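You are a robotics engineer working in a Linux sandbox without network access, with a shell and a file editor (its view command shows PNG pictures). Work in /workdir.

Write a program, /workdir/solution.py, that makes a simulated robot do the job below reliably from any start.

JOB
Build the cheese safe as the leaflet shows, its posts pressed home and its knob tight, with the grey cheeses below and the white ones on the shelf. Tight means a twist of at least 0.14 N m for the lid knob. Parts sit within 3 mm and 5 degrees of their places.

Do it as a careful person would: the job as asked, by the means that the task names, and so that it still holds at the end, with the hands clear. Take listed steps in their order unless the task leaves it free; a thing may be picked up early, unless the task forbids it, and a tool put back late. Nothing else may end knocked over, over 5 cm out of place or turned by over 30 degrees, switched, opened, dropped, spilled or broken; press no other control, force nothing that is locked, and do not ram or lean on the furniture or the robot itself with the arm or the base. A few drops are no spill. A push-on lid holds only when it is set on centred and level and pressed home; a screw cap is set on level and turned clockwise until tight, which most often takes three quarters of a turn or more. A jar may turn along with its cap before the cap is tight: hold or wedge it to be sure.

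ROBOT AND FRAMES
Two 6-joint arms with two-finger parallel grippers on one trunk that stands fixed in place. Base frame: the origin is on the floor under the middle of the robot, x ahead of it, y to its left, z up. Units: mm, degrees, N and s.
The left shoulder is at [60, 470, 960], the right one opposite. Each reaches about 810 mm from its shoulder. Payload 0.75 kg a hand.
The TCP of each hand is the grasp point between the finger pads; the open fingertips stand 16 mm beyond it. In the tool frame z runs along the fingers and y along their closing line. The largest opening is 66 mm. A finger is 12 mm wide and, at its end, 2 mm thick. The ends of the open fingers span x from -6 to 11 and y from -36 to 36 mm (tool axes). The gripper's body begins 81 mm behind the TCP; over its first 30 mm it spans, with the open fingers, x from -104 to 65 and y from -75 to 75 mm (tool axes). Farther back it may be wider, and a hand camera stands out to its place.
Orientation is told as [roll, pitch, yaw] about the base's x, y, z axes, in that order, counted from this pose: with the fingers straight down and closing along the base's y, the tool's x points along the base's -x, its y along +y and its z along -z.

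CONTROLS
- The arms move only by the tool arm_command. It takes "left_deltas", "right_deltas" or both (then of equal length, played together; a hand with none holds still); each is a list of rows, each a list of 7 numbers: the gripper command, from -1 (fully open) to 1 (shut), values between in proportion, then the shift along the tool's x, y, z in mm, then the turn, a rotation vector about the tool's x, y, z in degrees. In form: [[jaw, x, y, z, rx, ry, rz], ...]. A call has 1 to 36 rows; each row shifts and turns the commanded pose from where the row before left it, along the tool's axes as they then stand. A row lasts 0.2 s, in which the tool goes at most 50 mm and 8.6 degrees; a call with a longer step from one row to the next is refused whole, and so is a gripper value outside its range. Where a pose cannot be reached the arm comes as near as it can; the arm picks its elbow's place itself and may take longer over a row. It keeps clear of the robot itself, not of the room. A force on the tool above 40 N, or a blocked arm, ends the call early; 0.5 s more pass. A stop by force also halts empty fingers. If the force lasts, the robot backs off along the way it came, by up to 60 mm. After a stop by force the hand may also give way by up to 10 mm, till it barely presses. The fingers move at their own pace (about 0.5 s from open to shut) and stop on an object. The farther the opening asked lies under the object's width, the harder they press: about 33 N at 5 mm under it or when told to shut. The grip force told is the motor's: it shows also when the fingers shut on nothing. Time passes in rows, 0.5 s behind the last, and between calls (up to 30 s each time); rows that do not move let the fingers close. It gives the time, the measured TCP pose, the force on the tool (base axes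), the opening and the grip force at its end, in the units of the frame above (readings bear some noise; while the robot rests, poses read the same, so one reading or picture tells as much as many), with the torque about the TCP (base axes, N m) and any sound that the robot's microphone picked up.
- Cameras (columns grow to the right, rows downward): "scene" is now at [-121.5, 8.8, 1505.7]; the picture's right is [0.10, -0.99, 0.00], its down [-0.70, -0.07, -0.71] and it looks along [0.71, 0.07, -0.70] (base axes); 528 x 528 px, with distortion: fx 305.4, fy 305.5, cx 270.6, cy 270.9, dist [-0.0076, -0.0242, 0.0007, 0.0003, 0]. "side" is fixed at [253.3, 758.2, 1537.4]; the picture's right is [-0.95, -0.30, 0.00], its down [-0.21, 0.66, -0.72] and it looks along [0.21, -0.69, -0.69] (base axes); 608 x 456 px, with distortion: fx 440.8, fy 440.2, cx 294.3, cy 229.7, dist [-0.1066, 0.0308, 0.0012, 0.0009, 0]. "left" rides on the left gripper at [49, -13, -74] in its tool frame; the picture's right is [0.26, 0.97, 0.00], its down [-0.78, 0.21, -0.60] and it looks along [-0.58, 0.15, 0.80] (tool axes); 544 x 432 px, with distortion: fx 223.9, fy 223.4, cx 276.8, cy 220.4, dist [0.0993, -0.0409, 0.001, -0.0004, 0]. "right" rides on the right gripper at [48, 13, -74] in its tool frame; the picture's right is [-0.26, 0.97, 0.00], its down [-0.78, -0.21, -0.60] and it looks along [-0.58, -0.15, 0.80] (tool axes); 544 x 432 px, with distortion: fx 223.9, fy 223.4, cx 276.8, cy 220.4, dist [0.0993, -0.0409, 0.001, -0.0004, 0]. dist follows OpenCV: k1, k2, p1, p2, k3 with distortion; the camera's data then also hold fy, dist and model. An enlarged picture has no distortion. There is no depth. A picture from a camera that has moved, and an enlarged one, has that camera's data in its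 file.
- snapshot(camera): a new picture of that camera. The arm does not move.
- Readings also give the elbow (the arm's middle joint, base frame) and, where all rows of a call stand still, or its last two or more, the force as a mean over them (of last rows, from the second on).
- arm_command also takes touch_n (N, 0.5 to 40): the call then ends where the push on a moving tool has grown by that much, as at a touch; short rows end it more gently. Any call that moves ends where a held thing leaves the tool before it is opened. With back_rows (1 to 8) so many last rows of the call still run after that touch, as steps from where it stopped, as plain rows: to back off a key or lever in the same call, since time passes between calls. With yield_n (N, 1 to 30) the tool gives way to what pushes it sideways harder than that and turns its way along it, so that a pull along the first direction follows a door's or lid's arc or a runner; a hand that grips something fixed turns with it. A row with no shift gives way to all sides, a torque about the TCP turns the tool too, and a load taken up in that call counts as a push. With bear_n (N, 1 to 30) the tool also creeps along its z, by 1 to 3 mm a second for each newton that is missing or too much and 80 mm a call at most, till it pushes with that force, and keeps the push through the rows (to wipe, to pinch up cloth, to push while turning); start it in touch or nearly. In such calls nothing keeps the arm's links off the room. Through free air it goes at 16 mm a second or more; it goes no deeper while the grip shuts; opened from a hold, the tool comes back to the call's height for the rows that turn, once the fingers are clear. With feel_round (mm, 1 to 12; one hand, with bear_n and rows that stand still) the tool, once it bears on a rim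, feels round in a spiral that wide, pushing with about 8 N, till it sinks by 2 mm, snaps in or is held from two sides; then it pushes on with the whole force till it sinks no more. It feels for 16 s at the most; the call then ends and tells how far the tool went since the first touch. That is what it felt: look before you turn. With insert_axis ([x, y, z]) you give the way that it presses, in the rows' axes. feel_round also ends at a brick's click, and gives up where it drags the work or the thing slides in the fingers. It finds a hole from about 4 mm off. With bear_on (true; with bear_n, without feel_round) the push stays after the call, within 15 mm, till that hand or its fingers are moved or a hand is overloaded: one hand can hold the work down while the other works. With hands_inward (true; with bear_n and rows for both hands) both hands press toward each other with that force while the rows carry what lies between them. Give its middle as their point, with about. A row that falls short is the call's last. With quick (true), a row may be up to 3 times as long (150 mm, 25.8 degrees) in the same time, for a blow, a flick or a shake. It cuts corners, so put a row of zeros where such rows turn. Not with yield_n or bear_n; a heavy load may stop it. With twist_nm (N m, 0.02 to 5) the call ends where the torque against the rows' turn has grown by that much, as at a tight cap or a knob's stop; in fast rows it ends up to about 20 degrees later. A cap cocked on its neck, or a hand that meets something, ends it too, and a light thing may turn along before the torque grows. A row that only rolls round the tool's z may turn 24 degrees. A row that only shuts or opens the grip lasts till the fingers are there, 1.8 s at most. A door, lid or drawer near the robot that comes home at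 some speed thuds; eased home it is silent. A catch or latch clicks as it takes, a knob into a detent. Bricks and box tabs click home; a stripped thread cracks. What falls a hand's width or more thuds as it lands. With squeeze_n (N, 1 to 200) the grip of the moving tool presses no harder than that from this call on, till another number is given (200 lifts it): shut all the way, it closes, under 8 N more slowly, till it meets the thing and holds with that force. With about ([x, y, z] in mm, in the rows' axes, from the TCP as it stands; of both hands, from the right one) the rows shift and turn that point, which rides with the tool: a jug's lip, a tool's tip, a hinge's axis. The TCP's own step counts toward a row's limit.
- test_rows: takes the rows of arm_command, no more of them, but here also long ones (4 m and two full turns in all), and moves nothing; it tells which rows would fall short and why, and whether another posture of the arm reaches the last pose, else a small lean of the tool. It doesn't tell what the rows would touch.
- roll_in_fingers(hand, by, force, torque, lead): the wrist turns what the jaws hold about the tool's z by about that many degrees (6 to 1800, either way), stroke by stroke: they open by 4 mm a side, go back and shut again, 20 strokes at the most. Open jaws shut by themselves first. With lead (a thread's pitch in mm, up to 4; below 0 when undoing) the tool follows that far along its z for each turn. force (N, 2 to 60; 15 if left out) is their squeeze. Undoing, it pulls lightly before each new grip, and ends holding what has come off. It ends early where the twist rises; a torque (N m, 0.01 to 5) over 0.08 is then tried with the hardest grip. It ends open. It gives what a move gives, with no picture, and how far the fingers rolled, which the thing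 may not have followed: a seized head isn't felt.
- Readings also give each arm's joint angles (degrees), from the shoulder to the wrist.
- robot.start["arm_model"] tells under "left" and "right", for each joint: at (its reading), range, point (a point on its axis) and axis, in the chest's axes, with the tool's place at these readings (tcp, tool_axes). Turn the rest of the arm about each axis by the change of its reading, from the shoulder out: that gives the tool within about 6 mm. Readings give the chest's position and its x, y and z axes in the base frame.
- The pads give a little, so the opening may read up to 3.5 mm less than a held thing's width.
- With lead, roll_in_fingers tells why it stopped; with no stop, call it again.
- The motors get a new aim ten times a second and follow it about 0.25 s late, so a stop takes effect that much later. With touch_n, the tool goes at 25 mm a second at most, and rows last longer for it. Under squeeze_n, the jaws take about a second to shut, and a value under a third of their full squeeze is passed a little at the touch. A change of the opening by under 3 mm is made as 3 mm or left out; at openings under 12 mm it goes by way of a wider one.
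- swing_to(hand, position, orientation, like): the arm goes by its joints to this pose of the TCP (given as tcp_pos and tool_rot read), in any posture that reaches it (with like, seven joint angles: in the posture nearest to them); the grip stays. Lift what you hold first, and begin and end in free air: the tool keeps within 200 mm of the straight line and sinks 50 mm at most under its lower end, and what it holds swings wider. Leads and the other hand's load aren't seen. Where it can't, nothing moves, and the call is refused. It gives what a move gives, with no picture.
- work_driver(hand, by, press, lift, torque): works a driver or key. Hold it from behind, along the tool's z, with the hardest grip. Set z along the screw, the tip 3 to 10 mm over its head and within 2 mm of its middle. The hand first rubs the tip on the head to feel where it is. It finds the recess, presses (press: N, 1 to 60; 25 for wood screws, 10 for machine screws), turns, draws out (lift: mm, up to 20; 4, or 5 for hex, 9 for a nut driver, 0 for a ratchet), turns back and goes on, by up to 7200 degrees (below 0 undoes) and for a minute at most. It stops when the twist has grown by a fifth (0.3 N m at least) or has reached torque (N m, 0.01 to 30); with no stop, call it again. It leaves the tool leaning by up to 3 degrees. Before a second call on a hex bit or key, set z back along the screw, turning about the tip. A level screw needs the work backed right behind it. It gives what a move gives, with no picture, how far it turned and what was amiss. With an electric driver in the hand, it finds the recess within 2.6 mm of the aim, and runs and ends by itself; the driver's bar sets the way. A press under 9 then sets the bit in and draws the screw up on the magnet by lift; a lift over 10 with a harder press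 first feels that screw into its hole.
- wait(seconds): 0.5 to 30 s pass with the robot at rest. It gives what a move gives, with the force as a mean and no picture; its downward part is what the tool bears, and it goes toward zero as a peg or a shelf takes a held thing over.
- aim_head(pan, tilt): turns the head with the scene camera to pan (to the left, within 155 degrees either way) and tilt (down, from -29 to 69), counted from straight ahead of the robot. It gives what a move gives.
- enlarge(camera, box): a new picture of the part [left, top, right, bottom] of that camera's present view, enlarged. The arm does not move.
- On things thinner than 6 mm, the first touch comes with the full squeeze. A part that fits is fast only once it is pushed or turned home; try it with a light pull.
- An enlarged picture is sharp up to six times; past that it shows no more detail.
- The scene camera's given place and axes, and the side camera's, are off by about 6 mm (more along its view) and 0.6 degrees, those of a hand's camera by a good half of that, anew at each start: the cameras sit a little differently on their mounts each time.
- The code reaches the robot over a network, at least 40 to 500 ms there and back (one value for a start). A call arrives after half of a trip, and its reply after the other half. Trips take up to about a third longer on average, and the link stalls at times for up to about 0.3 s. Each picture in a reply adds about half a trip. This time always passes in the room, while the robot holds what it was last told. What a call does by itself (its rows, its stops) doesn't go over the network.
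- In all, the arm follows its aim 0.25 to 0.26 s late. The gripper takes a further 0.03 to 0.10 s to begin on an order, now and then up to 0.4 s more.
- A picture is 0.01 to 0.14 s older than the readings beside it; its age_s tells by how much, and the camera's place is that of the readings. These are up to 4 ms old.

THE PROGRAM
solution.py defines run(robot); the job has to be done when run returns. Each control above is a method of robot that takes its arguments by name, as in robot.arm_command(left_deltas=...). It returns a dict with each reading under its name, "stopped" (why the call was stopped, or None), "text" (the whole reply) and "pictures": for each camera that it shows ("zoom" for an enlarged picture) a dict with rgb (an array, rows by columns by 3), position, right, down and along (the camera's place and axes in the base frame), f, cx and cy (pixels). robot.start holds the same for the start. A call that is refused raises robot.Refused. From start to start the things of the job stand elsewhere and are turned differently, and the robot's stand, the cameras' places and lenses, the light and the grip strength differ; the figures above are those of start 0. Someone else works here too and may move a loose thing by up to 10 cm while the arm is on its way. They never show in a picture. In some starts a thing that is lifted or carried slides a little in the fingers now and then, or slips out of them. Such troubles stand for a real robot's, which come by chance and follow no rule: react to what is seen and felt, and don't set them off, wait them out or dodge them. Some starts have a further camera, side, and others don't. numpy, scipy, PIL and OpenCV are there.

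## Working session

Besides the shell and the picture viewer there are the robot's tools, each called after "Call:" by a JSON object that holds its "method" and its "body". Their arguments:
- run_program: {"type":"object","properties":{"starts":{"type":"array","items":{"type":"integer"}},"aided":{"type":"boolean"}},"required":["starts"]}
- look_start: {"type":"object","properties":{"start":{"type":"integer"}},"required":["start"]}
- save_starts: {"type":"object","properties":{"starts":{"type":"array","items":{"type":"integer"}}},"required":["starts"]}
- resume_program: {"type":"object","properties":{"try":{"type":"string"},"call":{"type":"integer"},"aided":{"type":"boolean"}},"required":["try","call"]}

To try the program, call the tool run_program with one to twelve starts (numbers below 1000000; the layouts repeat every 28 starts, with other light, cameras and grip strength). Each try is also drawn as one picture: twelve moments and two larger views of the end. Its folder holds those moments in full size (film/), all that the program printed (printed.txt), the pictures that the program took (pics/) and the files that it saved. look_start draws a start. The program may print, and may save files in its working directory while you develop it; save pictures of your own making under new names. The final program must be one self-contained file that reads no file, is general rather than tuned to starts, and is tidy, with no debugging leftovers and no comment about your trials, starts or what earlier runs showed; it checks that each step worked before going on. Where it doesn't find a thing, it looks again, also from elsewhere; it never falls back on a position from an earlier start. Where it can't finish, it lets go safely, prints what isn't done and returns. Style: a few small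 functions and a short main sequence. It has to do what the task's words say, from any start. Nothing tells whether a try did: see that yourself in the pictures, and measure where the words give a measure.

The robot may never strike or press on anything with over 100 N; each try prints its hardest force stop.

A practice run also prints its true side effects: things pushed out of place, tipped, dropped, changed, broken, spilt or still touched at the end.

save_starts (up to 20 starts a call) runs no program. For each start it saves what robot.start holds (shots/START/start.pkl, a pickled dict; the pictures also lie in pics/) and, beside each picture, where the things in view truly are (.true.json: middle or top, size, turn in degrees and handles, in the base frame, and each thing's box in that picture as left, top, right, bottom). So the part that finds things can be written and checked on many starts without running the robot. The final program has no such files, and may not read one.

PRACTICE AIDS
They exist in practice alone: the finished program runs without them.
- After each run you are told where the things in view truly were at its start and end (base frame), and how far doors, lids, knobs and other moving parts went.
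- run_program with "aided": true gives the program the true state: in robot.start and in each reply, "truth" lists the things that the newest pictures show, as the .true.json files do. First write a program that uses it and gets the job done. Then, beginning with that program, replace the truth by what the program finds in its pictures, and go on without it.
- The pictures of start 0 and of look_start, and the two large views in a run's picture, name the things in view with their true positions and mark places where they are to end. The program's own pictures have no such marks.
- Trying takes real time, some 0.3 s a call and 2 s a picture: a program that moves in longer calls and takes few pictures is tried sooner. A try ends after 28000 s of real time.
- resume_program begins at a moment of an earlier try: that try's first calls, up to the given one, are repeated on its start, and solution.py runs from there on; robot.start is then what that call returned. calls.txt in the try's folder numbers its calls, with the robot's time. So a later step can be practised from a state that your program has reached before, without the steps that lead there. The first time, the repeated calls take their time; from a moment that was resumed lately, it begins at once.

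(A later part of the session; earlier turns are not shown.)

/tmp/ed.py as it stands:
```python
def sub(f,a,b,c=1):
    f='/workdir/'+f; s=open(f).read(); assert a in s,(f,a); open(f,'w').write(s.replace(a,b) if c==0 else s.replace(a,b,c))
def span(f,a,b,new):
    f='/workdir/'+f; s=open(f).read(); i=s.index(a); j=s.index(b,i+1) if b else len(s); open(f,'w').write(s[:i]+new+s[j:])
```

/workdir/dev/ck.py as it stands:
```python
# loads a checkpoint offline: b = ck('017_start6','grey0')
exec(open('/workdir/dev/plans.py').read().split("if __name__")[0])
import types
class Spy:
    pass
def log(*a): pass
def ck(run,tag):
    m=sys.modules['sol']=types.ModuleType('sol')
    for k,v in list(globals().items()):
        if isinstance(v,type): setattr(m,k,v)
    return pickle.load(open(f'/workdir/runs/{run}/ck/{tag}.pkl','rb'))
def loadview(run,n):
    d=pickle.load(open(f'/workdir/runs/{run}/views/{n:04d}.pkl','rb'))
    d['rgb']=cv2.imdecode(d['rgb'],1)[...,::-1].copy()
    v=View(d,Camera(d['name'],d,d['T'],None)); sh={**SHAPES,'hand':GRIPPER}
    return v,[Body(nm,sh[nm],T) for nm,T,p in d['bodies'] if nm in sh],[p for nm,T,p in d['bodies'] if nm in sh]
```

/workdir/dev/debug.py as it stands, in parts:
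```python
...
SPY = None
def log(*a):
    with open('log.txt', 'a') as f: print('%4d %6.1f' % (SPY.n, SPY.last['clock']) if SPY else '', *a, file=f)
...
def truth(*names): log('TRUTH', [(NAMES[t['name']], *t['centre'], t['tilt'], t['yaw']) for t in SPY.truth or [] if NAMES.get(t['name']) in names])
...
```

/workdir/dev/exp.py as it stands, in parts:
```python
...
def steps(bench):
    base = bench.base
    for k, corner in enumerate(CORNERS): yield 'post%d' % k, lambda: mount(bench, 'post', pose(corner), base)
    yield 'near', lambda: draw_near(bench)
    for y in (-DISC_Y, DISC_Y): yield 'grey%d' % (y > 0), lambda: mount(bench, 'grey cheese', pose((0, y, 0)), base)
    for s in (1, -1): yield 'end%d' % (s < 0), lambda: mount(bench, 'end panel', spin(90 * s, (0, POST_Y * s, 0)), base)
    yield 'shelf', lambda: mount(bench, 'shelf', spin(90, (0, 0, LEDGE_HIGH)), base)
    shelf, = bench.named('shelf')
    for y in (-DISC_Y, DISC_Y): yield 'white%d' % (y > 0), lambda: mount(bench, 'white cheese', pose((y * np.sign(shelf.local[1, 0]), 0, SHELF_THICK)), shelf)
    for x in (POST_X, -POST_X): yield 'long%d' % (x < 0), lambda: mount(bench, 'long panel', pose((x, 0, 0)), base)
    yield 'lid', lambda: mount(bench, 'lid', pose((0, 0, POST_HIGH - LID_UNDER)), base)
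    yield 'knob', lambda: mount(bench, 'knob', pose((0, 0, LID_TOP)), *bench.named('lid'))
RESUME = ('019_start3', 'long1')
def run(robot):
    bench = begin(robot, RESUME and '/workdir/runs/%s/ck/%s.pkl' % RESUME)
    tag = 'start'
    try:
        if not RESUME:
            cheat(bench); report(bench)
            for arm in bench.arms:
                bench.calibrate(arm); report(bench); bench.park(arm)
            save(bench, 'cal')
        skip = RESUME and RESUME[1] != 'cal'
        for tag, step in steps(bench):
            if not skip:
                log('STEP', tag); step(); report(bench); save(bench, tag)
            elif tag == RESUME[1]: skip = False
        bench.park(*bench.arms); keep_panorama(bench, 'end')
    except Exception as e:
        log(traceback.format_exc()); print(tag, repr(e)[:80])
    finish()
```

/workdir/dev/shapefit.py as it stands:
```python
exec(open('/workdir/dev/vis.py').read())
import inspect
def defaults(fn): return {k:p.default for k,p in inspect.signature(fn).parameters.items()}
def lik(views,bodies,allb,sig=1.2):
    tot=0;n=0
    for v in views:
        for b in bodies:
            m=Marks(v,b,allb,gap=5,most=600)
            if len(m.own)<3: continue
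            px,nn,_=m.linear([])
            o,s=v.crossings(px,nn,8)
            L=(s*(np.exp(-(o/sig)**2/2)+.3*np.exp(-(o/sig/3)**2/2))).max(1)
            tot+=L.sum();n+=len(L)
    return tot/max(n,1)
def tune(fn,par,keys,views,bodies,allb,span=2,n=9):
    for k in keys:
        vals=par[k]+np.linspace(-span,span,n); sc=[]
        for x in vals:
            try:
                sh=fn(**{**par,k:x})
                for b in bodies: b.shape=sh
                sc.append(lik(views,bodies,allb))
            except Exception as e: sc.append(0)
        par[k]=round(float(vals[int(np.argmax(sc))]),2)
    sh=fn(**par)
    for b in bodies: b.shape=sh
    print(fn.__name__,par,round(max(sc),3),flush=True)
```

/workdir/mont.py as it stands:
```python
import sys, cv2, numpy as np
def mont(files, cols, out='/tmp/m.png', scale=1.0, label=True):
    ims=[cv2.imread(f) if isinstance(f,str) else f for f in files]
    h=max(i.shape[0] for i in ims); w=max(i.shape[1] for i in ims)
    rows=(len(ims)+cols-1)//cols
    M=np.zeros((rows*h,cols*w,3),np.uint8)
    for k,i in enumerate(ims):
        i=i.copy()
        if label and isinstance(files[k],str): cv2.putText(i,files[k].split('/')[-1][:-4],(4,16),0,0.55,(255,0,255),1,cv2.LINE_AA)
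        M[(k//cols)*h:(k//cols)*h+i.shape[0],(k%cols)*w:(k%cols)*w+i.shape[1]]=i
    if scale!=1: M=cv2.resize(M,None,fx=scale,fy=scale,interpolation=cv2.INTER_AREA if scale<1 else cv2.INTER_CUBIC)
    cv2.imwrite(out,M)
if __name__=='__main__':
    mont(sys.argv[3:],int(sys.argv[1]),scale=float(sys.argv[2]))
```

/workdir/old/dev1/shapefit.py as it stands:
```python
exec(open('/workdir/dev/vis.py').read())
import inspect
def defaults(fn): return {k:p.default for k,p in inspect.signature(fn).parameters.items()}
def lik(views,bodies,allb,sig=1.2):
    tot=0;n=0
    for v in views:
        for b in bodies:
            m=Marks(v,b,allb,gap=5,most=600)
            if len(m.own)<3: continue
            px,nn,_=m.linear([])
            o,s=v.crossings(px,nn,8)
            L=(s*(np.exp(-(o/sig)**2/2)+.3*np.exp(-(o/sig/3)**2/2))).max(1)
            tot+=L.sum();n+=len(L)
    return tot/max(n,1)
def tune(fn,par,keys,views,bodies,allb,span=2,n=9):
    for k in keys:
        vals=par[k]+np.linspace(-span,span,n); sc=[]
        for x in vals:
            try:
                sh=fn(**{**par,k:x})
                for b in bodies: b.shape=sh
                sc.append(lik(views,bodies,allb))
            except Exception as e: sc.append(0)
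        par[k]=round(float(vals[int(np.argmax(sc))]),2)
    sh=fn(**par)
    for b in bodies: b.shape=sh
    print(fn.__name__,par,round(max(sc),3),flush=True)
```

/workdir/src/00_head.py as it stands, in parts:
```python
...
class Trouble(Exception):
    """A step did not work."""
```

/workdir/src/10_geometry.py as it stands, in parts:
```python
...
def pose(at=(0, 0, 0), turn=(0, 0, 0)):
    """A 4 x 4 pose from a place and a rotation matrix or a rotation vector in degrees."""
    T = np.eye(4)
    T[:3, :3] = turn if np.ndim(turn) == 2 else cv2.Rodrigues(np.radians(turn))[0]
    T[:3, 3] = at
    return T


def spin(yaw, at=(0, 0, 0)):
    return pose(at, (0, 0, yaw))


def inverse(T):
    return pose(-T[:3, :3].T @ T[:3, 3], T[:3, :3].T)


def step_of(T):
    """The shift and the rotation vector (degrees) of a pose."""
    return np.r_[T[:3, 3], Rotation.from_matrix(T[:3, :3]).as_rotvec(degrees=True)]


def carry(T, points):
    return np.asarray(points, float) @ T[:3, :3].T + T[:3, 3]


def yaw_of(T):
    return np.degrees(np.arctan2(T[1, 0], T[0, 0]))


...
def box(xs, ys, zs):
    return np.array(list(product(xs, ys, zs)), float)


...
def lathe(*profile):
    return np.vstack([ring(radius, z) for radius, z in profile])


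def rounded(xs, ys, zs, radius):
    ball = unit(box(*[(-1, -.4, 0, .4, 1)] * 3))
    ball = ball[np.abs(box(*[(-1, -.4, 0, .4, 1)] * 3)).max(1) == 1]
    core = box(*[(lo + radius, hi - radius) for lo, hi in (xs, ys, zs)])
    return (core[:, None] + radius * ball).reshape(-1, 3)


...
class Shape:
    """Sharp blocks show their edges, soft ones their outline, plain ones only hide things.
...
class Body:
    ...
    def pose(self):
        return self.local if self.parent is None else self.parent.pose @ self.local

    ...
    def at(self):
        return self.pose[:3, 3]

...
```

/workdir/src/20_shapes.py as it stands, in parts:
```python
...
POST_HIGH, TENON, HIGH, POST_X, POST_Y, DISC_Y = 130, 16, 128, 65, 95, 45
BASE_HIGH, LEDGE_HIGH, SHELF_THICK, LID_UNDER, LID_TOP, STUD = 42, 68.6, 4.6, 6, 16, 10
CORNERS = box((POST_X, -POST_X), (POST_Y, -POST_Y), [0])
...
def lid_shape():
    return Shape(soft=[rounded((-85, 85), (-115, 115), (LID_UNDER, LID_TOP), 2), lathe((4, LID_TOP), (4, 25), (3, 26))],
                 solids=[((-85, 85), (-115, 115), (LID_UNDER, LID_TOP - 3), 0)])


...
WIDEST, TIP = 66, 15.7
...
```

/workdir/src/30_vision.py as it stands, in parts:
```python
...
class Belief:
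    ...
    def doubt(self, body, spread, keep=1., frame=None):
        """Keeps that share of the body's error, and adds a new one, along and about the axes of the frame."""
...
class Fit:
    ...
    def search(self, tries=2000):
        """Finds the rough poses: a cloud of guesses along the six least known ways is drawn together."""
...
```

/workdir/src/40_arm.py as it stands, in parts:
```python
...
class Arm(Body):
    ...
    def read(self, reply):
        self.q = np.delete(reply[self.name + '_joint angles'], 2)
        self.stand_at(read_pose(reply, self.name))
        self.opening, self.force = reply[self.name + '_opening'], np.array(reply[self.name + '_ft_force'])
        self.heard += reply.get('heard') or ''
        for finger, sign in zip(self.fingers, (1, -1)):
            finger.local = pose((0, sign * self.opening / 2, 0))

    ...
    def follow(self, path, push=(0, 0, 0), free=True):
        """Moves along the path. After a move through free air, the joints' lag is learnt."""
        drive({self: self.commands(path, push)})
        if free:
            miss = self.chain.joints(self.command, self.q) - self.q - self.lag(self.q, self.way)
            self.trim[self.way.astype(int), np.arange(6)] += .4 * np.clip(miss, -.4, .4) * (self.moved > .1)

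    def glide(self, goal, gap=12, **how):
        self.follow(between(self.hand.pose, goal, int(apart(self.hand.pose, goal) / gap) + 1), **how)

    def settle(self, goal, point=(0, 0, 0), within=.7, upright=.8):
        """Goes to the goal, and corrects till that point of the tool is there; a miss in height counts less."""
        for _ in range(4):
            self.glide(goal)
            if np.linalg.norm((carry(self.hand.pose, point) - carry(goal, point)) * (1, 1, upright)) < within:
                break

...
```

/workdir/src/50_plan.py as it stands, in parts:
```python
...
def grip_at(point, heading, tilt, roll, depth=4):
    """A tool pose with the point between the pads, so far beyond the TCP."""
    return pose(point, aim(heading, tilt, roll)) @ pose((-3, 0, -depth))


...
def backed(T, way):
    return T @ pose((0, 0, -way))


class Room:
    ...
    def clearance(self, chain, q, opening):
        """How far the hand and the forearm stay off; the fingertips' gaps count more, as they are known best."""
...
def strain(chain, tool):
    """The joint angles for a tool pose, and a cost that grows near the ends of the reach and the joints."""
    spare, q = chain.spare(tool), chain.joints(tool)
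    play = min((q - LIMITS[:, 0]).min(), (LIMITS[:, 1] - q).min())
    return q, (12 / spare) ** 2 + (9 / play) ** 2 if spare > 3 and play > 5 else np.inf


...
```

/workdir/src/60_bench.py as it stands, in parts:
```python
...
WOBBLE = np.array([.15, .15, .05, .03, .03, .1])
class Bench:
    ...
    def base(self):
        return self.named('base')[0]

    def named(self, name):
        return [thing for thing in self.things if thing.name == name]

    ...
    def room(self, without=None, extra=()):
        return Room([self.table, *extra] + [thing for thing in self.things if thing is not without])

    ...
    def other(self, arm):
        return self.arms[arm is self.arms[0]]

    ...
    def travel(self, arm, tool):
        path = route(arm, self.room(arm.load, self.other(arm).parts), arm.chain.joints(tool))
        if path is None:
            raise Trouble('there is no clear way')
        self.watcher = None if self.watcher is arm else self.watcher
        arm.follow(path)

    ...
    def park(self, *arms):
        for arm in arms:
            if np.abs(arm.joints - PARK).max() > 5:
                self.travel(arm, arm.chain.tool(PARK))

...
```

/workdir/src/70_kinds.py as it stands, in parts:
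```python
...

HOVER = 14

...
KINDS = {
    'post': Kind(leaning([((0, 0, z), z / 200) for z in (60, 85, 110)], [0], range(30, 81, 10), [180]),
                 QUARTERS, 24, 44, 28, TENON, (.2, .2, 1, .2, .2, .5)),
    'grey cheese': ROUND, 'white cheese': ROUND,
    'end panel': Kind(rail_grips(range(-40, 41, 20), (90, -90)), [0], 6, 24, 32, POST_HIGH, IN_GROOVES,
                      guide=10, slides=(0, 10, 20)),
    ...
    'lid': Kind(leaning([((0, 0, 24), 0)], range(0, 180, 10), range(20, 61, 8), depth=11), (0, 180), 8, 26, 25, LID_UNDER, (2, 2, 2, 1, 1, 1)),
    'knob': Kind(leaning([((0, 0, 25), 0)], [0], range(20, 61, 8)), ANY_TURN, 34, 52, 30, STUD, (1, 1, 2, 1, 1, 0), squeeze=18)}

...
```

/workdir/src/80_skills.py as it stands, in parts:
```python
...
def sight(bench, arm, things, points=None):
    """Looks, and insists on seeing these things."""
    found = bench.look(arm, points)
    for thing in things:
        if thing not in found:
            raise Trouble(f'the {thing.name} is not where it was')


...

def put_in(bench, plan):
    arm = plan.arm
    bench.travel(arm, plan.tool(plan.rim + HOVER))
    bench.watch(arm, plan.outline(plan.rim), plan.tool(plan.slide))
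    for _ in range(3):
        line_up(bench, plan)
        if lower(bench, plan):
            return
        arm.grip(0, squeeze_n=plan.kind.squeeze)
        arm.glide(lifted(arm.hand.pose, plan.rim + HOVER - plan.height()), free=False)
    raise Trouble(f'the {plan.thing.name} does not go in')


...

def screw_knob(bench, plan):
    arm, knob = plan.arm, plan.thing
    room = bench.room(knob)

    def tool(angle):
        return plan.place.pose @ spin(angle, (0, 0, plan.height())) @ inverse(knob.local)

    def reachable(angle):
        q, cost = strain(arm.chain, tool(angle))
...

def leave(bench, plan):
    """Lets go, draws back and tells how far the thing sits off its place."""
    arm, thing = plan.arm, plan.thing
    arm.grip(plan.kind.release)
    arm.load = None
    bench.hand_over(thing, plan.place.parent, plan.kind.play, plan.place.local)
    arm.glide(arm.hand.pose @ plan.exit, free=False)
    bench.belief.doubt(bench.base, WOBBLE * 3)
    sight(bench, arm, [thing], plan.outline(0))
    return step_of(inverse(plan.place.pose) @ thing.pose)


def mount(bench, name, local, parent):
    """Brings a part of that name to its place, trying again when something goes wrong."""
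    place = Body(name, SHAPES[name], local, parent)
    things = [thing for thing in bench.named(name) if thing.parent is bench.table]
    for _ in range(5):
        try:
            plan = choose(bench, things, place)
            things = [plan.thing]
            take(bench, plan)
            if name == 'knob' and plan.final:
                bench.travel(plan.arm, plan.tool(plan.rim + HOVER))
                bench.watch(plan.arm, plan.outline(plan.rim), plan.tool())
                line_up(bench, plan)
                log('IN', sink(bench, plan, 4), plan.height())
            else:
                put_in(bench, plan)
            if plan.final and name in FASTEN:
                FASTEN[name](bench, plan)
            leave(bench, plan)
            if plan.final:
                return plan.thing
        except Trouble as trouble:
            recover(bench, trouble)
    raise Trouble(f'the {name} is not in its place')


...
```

```bash
cd /workdir; cat > /tmp/t.py <<'E'
exec(open('/workdir/dev/ck.py').read())
b=ck('020_start3','knob'); knob,=b.named('knob'); room=b.room(knob)
for y in (0,50,100,-100):
  b.base.local=pose((0,y,0))@b.base.local; room=b.room(knob)
  for arm in b.arms:
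    out=[]
    for tilt,roll in product((36,44,48,52,56,60),(180,0)):
        ok=[]
        for a in range(-150,151,5):
            T=grip_at(knob.at+(0,0,23),a,tilt,roll); q,c=strain(arm.chain,T)
            ok.append('.' if c>1.2 else 'x' if room.clearance(arm.chain,q,44)<6 else '#')
        s=''.join(ok); out.append('%d/%d:%d'%(tilt,roll,5*max(map(len,s.replace('x','.').split('.')))-5))
    print(y,arm.name,*out)
  b.base.local=pose((0,-y,0))@b.base.local
E
python3 /tmp/t.py; ls runs/020_start3/ov | sed -n 4,16p | tr '\n' ' '; python3 mont.py 3 0.5 runs/020_start3/ov/0{786,787,788,815,816,817}.jpg
```

```text
0 left 36/180:35 36/0:85 44/180:45 44/0:100 48/180:50 48/0:110 52/180:55 52/0:115 56/180:50 56/0:115 60/180:45 60/0:50
0 right 36/180:-5 36/0:-5 44/180:25 44/0:60 48/180:30 48/0:75 52/180:35 52/0:80 56/180:30 56/0:85 60/180:30 60/0:95
50 left 36/180:50 36/0:120 44/180:55 44/0:130 48/180:65 48/0:130 52/180:65 52/0:140 56/180:65 56/0:65 60/180:60 60/0:60
50 right 36/180:-5 36/0:-5 44/180:-5 44/0:-5 48/180:5 48/0:10 52/180:15 52/0:40 56/180:15 56/0:50 60/180:10 60/0:60
100 left 36/180:70 36/0:150 44/180:70 44/0:155 48/180:70 48/0:155 52/180:75 52/0:160 56/180:60 56/0:70 60/180:55 60/0:70
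100 right 36/180:-5 36/0:-5 44/180:-5 44/0:-5 48/180:-5 48/0:-5 52/180:-5 52/0:-5 56/180:-5 56/0:-5 60/180:-5 60/0:-5
-100 left 36/180:-5 36/0:-5 44/180:-5 44/0:-5 48/180:10 48/0:30 52/180:15 52/0:50 56/180:15 56/0:60 60/180:15 60/0:70
-100 right 36/180:50 36/0:115 44/180:60 44/0:125 48/180:60 48/0:130 52/180:60 52/0:135 56/180:60 56/0:135 60/180:60 60/0:60
0772.jpg 0775.jpg 0778.jpg 0782.jpg 0783.jpg 0784.jpg 0789.jpg 0790.jpg 0791.jpg 0796.jpg 0797.jpg 0798.jpg 0800.jpg [ WARN:0@0.009] global loadsave.cpp:275 findDecoder imread_('runs/020_start3/ov/0786.jpg'): can't open/read file: check file path/integrity
[ WARN:0@0.009] global loadsave.cpp:275 findDecoder imread_('runs/020_start3/ov/0787.jpg'): can't open/read file: check file path/integrity
[ WARN:0@0.009] global loadsave.cpp:275 findDecoder imread_('runs/020_start3/ov/0788.jpg'): can't open/read file: check file path/integrity
Traceback (most recent call last):
  File "/workdir/mont.py", line 14, in <module>
    mont(sys.argv[3:],int(sys.argv[1]),scale=float(sys.argv[2]))
    ~~~~^^^^^^^^^^^^^^^^^^^^^^^^^^^^^^^^^^^^^^^^^^^^^^^^^^^^^^^^
  File "/workdir/mont.py", line 4, in mont
    h=max(i.shape[0] for i in ims); w=max(i.shape[1] for i in ims)
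  File "/workdir/mont.py", line 4, in <genexpr>
    h=max(i.shape[0] for i in ims); w=max(i.shape[1] for i in ims)
          ^^^^^^^
AttributeError: 'NoneType' object has no attribute 'shape'
```

View /tmp/m.png

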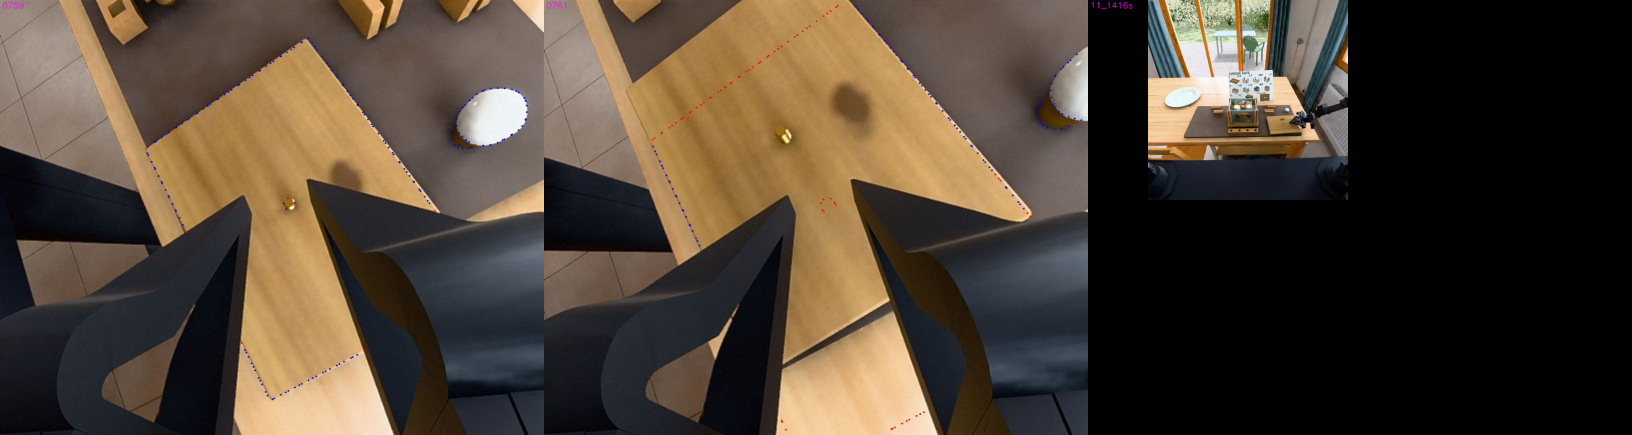

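```bash
cd /workdir; python3 mont.py 3 0.5 runs/020_start3/ov/0{782,783,784,815,816,817}.jpg
```

```text
(no output)
```

View /tmp/m.png

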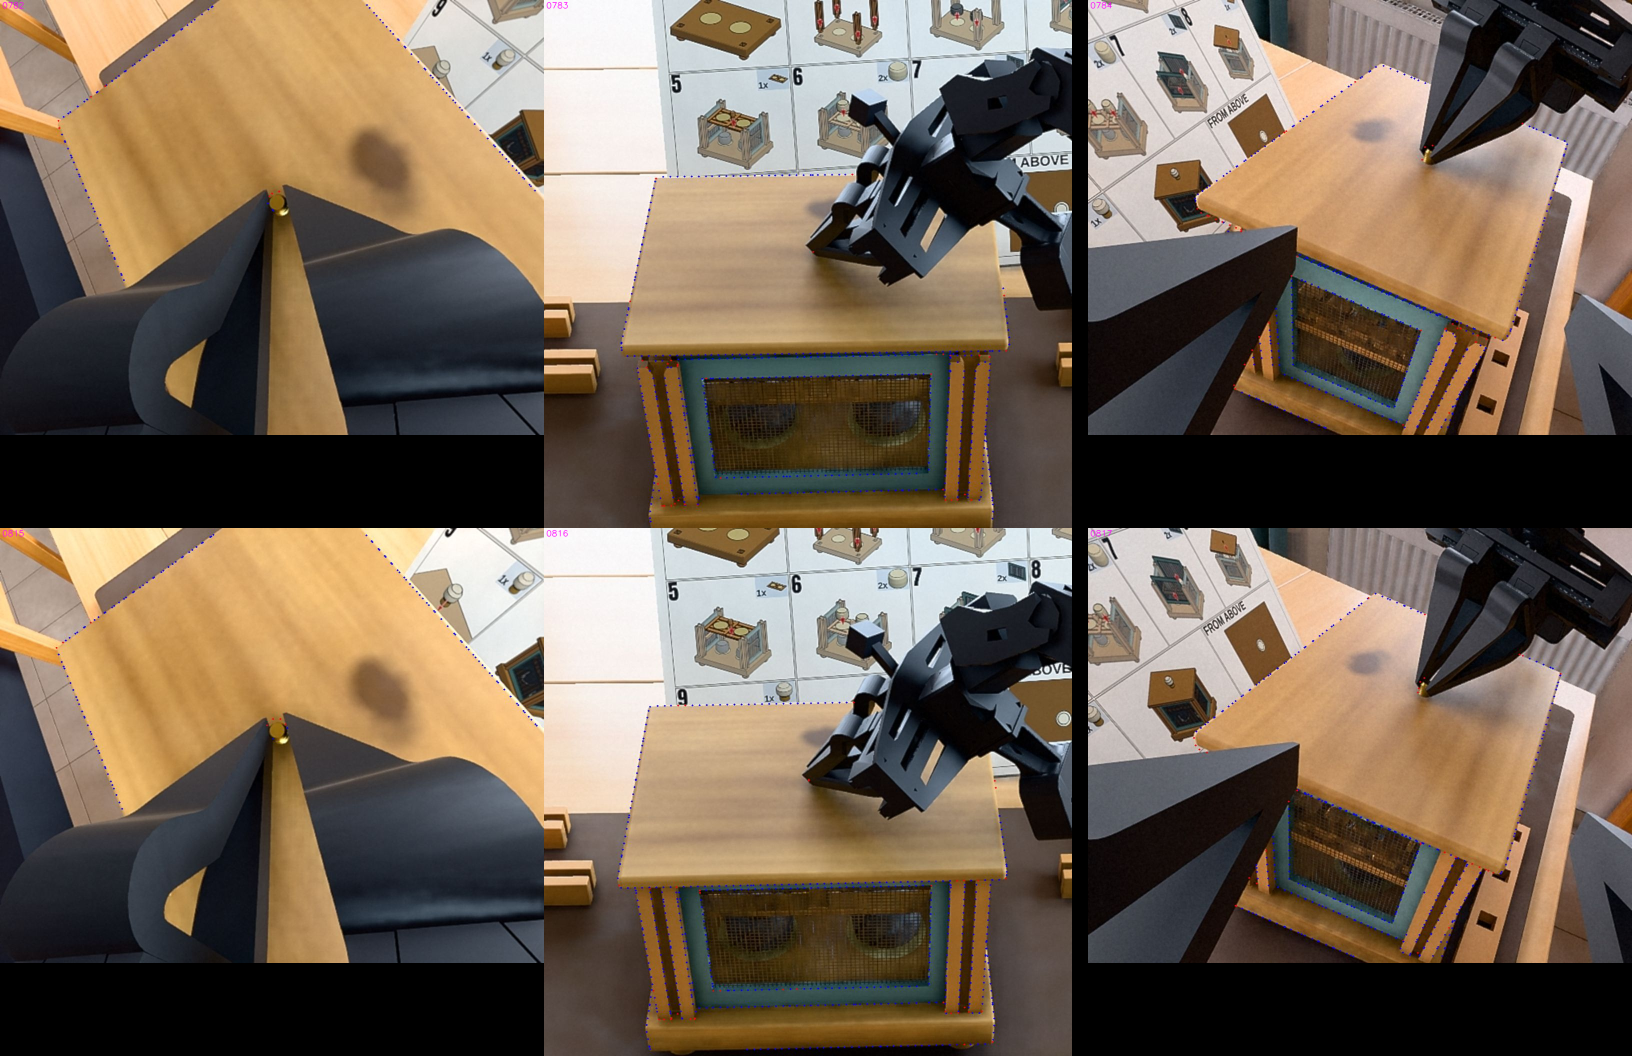

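```bash
cd /workdir; cat > /tmp/t.py <<'E'
exec(open('/workdir/dev/ck.py').read())
exec(open('/workdir/dev/shapefit.py').read().split('\n',1)[1])
sets=[]
for n in (815,816,817,820,821,822):
    try: v,bs,ps=loadview('020_start3',n)
    except Exception: continue
    lid=[b for b in bs if b.name=='lid'][0]; base=[b for b in bs if b.name=='base'][0]
    T=inverse(base.pose)@lid.pose; lid.local=base.pose@spin(yaw_of(T),(*T[:2,3],122)); sets.append((v,[lid],bs))
def mk(u=8,t=17,r=2,hx=85,hy=115,sr=4,st=26): return Shape(soft=[rounded((-hx, hx), (-hy, hy), (u, t), r), lathe((sr, t), (sr, st-1), (sr-1, st))])
par=defaults(mk)
for k in ['u','t','hx','hy','r','u','t','st','sr']:
    vals=par[k]+np.linspace(-1.8,1.8,9); sc=[]
    for x in vals:
        sh=mk(**{**par,k:x}); t=0
        if k[0]=='s': sh=Shape(soft=[sh.soft[1].points])
        for v,b,bs in sets:
            b[0].shape=sh; t+=lik([v],b,bs)
        sc.append(t/len(sets))
    par[k]=vals[int(np.argmax(sc))]; print(k,par[k],np.round(np.array(sc)*1000).astype(int))
E
python3 /tmp/t.py
```

```text
u 8.45 [676 679 703 730 754 761 747 712 675]
t 16.55 [653 715 757 769 761 752 715 639 564]
hx 84.55 [564 647 726 778 769 710 647 565 500]
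hy 115.45 [625 639 674 733 778 802 786 748 727]
r 1.55 [710 753 792 812 802 764 712 661 596]
u 8.45 [702 736 774 807 812 789 759 717 684]
t 16.55 [625 678 742 793 812 780 737 683 613]
st 25.55 [363 356 363 373 357 356 340 294 291]
sr 3.55 [272 317 319 381 373 335 303 219 166]
```

```bash
cd /workdir; python3 - <<'E'
exec(open('/workdir/dev/ed.py').read())
sub('src/20_shapes.py',"42, 68.6, 4.6, 6, 16, 10","42, 68.6, 4.6, 8, 16.6, 10")
sub('src/20_shapes.py',"(LID_UNDER, LID_TOP), 2), lathe((4, LID_TOP), (4, 25), (3, 26))]","(LID_UNDER, LID_TOP), 1.6), lathe((3.5, LID_TOP), (3.5, 26))]")
sub('src/40_arm.py',"        self.heard +=","        self.twist = reply[self.name + '_torque'][2]\n        self.heard +=")
sub('src/70_kinds.py',"30, STUD, (1, 1, 2, 1, 1, 0), squeeze=18)","30, STUD - THREAD, (1, 1, 2, 1, 1, 0), squeeze=22)")
sub('src/70_kinds.py',"HOVER = 14","HOVER, THREAD = 14, 3")
span('src/80_skills.py','def screw_knob(','def leave(','''FASTEN = {'post': press_post}


''')
span('src/80_skills.py',"            if name == 'knob' and","            if plan.final and name","            put_in(bench, plan)\n")
open('/workdir/src/80_skills.py','a').write('''

def longest_stroke(bench, knob):
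    """The arm and the grips, 5 degrees apart, of the longest clockwise stroke about the upright knob."""
    room, arm, best = bench.room(knob), None, []
    for candidate, tilt in product(bench.arms, (44, 50, 56)):
        stroke = []
        for heading in range(150, -151, -5):
            grip = grip_at((0, 0, 25), heading, tilt, 0)
            q, cost = strain(candidate.chain, pose(knob.at) @ grip)
            stroke = stroke + [grip] if cost < .4 and room.clearance(candidate.chain, q, WIDEST) > 10 else []
            if len(stroke) > len(best):
                arm, best = candidate, stroke
    if len(best) < 7:
        raise Trouble('the knob is out of reach')
    spare = max(len(best) - 19, 0) // 2
    return arm, best[spare:len(best) - spare]


def tighten(bench):
    """Turns the knob stroke by stroke till it resists, and leads the lid back to the middle as it goes."""
    (knob,), (lid,), kind = bench.named('knob'), bench.named('lid'), KINDS['knob']
    arm, stroke = longest_stroke(bench, knob)
    log('STROKE', arm.name, len(stroke))
    around = carry(knob.pose, box((-90, 90), (-120, 120), (-60, 40)))

    def look():
        bench.belief.doubt(lid, (1, 1, .2, .1, .1, .6))
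        bench.belief.doubt(knob, (0, 0, .3, 0, 0, 0))
        bench.belief.doubt(bench.base, WOBBLE * 2)
        sight(bench, arm, [knob, lid], around)
        log('KNOB', step_of(knob.local), step_of(lid.local)); truth('knob', 'lid', 'base')

    bench.park(bench.other(arm))
    arm.jaw = kind.opening
    bench.travel(arm, backed(pose(knob.at) @ stroke[0], 40))
    tight = 0
    for _ in range(14):
        look()
        arm.settle(pose(knob.at) @ stroke[0], within=1.2)
        arm.grip(0, squeeze_n=kind.squeeze)
        for part in np.array_split(np.arange(1, len(stroke)), 6):
            middle = pose((*bench.base.at[:2], knob.at[2]))
            arm.follow([middle @ stroke[k] for k in part], push=(0, 0, -2), free=False)
            log('TURN', part[-1], SPY.last[arm.name + '_torque'], SPY.last[arm.name + '_grasp_force'])
            tight += arm.twist > .2
        look()
        arm.grip(kind.opening)
        if tight > 7:
            break
        arm.follow([pose(knob.at) @ grip for grip in stroke[::-2]])
    arm.glide(backed(arm.hand.pose, 50))
    look()
''')
sub('dev/exp.py',"pose((0, 0, LID_TOP)), *bench.named('lid'))\n","pose((0, 0, LID_TOP + THREAD)), *bench.named('lid'))\n    yield 'tight', lambda: tighten(bench)\n")
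sub('dev/exp.py',"RESUME = ('019_start3', 'long1')","RESUME = ('020_start3', 'lid')")
sub('dev/exp.py',"        skip = RESUME","        if RESUME and RESUME[1] == 'lid': bench.named('lid')[0].local[2, 3] = 122\n        skip = RESUME")
E
./mk.sh dev/debug.py dev/exp.py
```

```text
(no output)
```

Call:
{"method": "resume_program", "body": {"try": "020_start3", "call": 822, "aided": true}}

```text
start 3: the program ran to its end; ended at 1900 s after 227 calls; force stops 0; side effects: safe knob is still touched; picture: runs/021_start3/film.png
truly, at the start (base frame, mm): cheese safe base middle [560.0, 30.0, 805.0], turned -90.0 degrees; end panel middle [596.0, 250.0, 848.0], turned -90.0 degrees; long panel middle [665.0, 280.0, 848.0], turned -90.0 degrees; end panel middle [596.0, -190.0, 848.0], turned -90.0 degrees; long panel middle [665.0, -220.0, 848.0], turned -90.0 degrees; slatted shelf middle [475.0, 395.0, 805.0], turned 0.0 degrees; grey goat cheese middle [510.0, 200.0, 800.0], turned -90.0 degrees; grey goat cheese middle [422.0, 302.0, 800.0], turned -94.0 degrees; white goat cheese middle [418.0, 236.0, 800.0], turned -176.0 degrees; white goat cheese middle [510.0, 285.0, 800.0], turned -90.0 degrees; cheese safe lid middle [461.0, -328.0, 797.0], turned -87.0 degrees; corner post middle [405.0, 120.0, 857.0], turned 180.0 degrees; corner post middle [405.0, 60.0, 857.0], turned 180.0 degrees; corner post middle [405.0, 0.0, 857.0], turned 180.0 degrees; corner post middle [405.0, -60.0, 857.0], turned 180.0 degrees; lid knob middle [605.0, -345.0, 802.0], turned 180.0 degrees
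truly, at the end (base frame, mm): cheese safe base middle [509.0, 35.0, 805.0], turned -95.0 degrees; end panel middle [517.0, 126.0, 890.0], turned -5.0 degrees; long panel middle [573.0, 29.0, 890.0], turned -95.0 degrees; end panel middle [501.0, -55.0, 890.0], turned 175.0 degrees; long panel middle [444.0, 41.0, 890.0], turned -95.0 degrees; slatted shelf middle [509.0, 34.0, 915.0], turned 85.0 degrees; grey goat cheese middle [514.0, 78.0, 842.0], turned -5.0 degrees; grey goat cheese middle [507.0, -10.0, 842.0], turned -129.0 degrees; white goat cheese middle [505.0, -12.0, 915.0], turned 70.0 degrees; white goat cheese middle [513.0, 79.0, 915.0], turned -117.0 degrees; cheese safe lid middle [508.0, 37.0, 961.0], turned -96.0 degrees; corner post middle [582.0, 124.0, 883.0], turned -96.0 degrees; corner post middle [452.0, 136.0, 883.0], turned 175.0 degrees; corner post middle [435.0, -54.0, 883.0], turned 84.0 degrees; corner post middle [565.0, -65.0, 883.0], turned 84.0 degrees; lid knob middle [508.0, 37.0, 983.0], turned -126.0 degrees
tight Trouble('the knob is not where it was')
```

```bash
cd /workdir; grep -E "LEFT|STROKE|TURN|KNOB|TRUTH|TEXT" runs/021_start3/log.txt | python3 -c "
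import sys,re
line=''
for l in sys.stdin:
    if 'TURN' in l: line+=' '+re.search(r'TURN \d+ \[.*?, .*?, (.*?)\]',l).group(1); g=l.split()[-1]
    else:
        if line: print('      T',line,'grip',g); line=''
        if 'TRUTH' in l: print('     ',re.sub(r'[\'()\[\]]|\.0','',l[18:]).strip())
        elif 'KNOB' not in l: print(l.strip()[:150])
        else: print(l.strip()[:110],end='')
"; grep -B8 Traceback runs/021_start3/log.txt | cut -c1-200 | head -12
```

```text
860 1580.2 LEFT knob [ 0.31 -0.19 -0.48 -0.28 -0.1  -0.  ]
      base, 520, 31, 805, 0, -90, knob, 519, 32, 987, 0, -119
860 1580.2 STROKE left 19
865 1607.0 KNOB [ 0.26  0.15 19.26 -0.04 -0.01 60.  ] [ -0.32   0.54 122.     0.14   0.67   0.36]      base, 520, 31, 805, 0, -90, lid, 519, 32, 961, 0, -89, knob, 519, 32, 987, 0, -119
      T  0.04 0.01 0.02 0.04 0.05 0.06 grip 20.1
877 1624.3 KNOB [ 0.2   0.28 19.14  0.34 -0.15 60.  ] [  1.     0.2  121.95   0.14   0.65  -0.28]      base, 520, 31, 805, 0, -90, lid, 520, 31, 961, 0, -90, knob, 520, 31, 987, 0, 151
881 1632.6 KNOB [ 0.31  0.28 19.21  0.11 -0.44 60.  ] [  1.16   0.41 121.87   0.13   0.62  -0.43]      base, 520, 31, 805, 0, -90, lid, 520, 31, 961, 0, -90, knob, 520, 31, 987, 0, 151
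      T  0.07 0.08 0.02 0.02 0.03 0.07 grip 19.9
894 1650.1 KNOB [ 0.23  0.37 19.    0.29 -0.49 60.  ] [  0.34   0.84 121.73   0.13   0.6   -0.42]      base, 520, 31, 805, 0, -90, lid, 519, 32, 961, 0, -90, knob, 519, 32, 986, 0, 62
898 1658.3 KNOB [ 0.34  0.4  18.8   0.16 -0.75 60.  ] [  0.38   1.04 121.67   0.11   0.59  -0.48]      base, 520, 31, 805, 0, -90, lid, 519, 32, 961, 0, -90, knob, 519, 32, 986, 0, 62
      T  0.05 0.06 0.04 0.06 0.04 0.07 grip 20.0
909 1673.7 KNOB [ 0.33  0.48 18.65  0.29 -0.94 60.  ] [  0.35   0.68 121.51   0.15   0.58  -0.5 ]      base, 520, 31, 805, 0, -90, lid, 519, 32, 961, 0, -90, knob, 519, 32, 986, 0, -28
913 1681.7 KNOB [ 0.4   0.51 18.5   0.22 -1.11 60.  ] [  0.45   0.79 121.42   0.14   0.56  -0.6 ]      base, 520, 31, 805, 0, -90, lid, 519, 32, 961, 0, -90, knob, 519, 32, 986, 0, -28
      T  0.04 0.05 0.03 0.05 0.05 0.02 grip 20.0
923 1695.8 KNOB [ 0.33  0.57 18.35  0.38 -1.09 60.  ] [  0.91   0.47 121.34   0.17   0.57  -0.76]      base, 520, 31, 805, 0, -90, lid, 520, 32, 961, 0, -91, knob, 519, 32, 986, 0, -118
927 1704.0 KNOB [ 0.41  0.61 17.85  0.44 -1.17 60.  ] [  1.01   0.67 121.26   0.14   0.54  -0.81]      base, 520, 31, 805, 0, -90, lid, 519, 32, 961, 0, -91, knob, 519, 32, 986, 0, -118
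      T  0.03 0.07 0.04 0.06 0.09 0.03 grip 19.3
937 1718.1 KNOB [ 0.34  0.63 17.76  0.52 -1.07 60.  ] [  0.81   1.04 121.22   0.15   0.56  -0.78]      base, 520, 31, 805, 0, -90, lid, 519, 32, 961, 0, -91, knob, 519, 32, 985, 0, 153
941 1726.0 KNOB [ 0.37  0.68 17.29  0.64 -1.08 60.  ] [  0.85   1.22 121.16   0.13   0.53  -0.82]      base, 520, 31, 805, 0, -90, lid, 519, 32, 961, 0, -91, knob, 519, 32, 985, 0, 153
      T  0.03 0.06 0.03 0.06 0.04 0.07 grip 20.3
951 1740.1 KNOB [ 0.32  0.71 17.26  0.79 -1.06 60.  ] [  0.79   1.08 121.1    0.16   0.56  -0.67]      base, 520, 31, 805, 0, -90, lid, 519, 32, 961, 0, -90, knob, 519, 32, 985, 0, 64
955 1748.4 KNOB [ 0.36  0.75 16.76  0.83 -1.07 60.  ] [  0.91   1.19 121.04   0.16   0.52  -0.78]      base, 520, 31, 805, 0, -90, lid, 519, 32, 961, 0, -90, knob, 519, 32, 985, 0, 64
      T  0.06 0.0 0.07 0.03 0.02 0.01 grip 20.1
965 1762.5 KNOB [ 0.35  0.78 16.77  0.94 -1.12 60.  ] [  1.09   1.06 121.05   0.18   0.54  -0.8 ]      base, 520, 31, 805, 0, -90, lid, 519, 32, 961, 0, -91, knob, 519, 32, 985, 0, -26
969 1771.1 KNOB [ 0.35  0.8  16.33  0.99 -1.05 60.  ] [  1.1    1.16 120.99   0.13   0.52  -0.81]      base, 520, 31, 805, 0, -90, lid, 519, 32, 961, 0, -91, knob, 519, 32, 985, 0, -26
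      T  0.04 0.09 0.06 0.08 0.05 0.04 grip 20.5
979 1785.2 KNOB [ 0.33  0.83 16.31  1.05 -1.09 60.  ] [  0.9    1.03 120.99   0.15   0.51  -0.55]      base, 520, 31, 805, 0, -90, lid, 519, 32, 961, 0, -90, knob, 519, 32, 984, 0, -115
983 1793.4 KNOB [ 0.33  0.85 15.96  1.12 -1.04 60.  ] [  0.97   1.13 120.94   0.12   0.5   -0.58]      base, 520, 31, 805, 0, -90, lid, 519, 32, 961, 0, -90, knob, 519, 32, 984, 0, -115
      T  0.04 0.1 0.01 0.07 0.04 0.06 grip 19.9
993 1807.5 KNOB [ 0.32  0.87 15.96  1.17 -1.09 60.  ] [  1.12   0.98 120.95   0.15   0.5   -0.74]      base, 520, 31, 805, 0, -90, lid, 519, 32, 961, 0, -91, knob, 519, 32, 984, 0, 156
997 1815.7 KNOB [ 0.33  0.89 15.65  1.24 -1.08 60.  ] [  1.05   1.1  120.91   0.12   0.49  -0.78]      base, 520, 31, 805, 0, -90, lid, 519, 32, 961, 0, -91, knob, 519, 32, 984, 0, 156
      T  0.02 0.04 0.04 0.08 0.09 0.03 grip 19.3
1007 1829.8 KNOB [ 0.32  0.92 15.63  1.3  -1.13 60.  ] [  0.9    1.47 120.93   0.15   0.51  -0.65]      base, 519, 31, 805, 0, -90, lid, 519, 33, 961, 0, -90, knob, 519, 33, 984, 0, 66
1011 1838.1 KNOB [ 0.32  0.93 15.37  1.31 -1.09 60.  ] [  0.85   1.68 120.9    0.14   0.51  -0.63]      base, 519, 31, 805, 0, -90, lid, 519, 33, 961, 0, -90, knob, 519, 33, 984, 0, 66
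      T  0.04 0.02 0.02 0.05 0.08 0.04 grip 20.1
1021 1852.2 KNOB [ 0.3   0.96 15.37  1.42 -1.1  60.  ] [  0.68   1.6  120.89   0.18   0.52  -0.42]      base, 519, 31, 805, 0, -90, lid, 518, 33, 961, 0, -90, knob, 518, 33, 984, 0, -24
1025 1860.3 KNOB [ 0.3   0.98 14.97  1.46 -1.07 60.  ] [  0.67   1.71 120.85   0.16   0.51  -0.44]      base, 519, 31, 805, 0, -90, lid, 518, 33, 961, 0, -90, knob, 518, 33, 984, 0, -24
      T  0.06 0.08 0.06 0.01 0.11 0.26 grip 19.7
1035 1874.7 KNOB [ 0.28  1.   15.02  1.53 -1.07 60.  ] [  1.23   1.12 120.89   0.18   0.54  -0.84]      base, 519, 32, 805, 0, -90, lid, 519, 33, 961, 0, -91, knob, 519, 33, 983, 0, -113
1039 1882.9 KNOB [ 0.28  1.01 14.69  1.55 -1.04 60.  ] [  1.28   1.23 120.86   0.17   0.53  -0.94]      base, 519, 32, 805, 0, -90, lid, 519, 33, 961, 0, -91, knob, 519, 33, 983, 0, -113
1045 1895.0 TURN 12 [0.07, -0.08, 0.41] 18.9
1046 1896.5   move l 3 at [512.6  24.5 993.4] err [-7.03 -8.06 -0.73] [-0.46  0.26 -0.27] F [-3.1 -1.8 -0.4] op 29.0  {'push': (0, 0, -2), 'free': False}
1046 1896.5 TURN 15 [0.01, -0.12, 0.33] 17.0
1047 1898.6   move l 3 at [510.   20.5 993.6] err [ -9.96 -12.09  -0.5 ] [-0.42  0.47 -0.51] F [-3.8 -1.6  0.7] op 27.8  {'push': (0, 0, -2), 'free': False}
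1047 1898.6 TURN 18 [-0.03, -0.1, 0.38] 20.9
1049 1898.6   fit ['l221'] knob:42/0.19 | hand(3.6,0.1) lid(1.1,0.0) | chi 5
1049 1898.6   fit ['s1416'] base:84/0.31 long :101/0.45 lid:143/0.79 post:108/0.49 post:91/0.58 | base(2.1,0.6) lid(1.8,4.5) | chi 110
1049 1898.6   fit ['s1416'] long :105/0.43 lid:145/0.79 post:110/0.47 post:85/0.46 | base(1.8,0.9) lid(1.9,4.2) | chi 105
1049 1898.6 Traceback (most recent call last):
```

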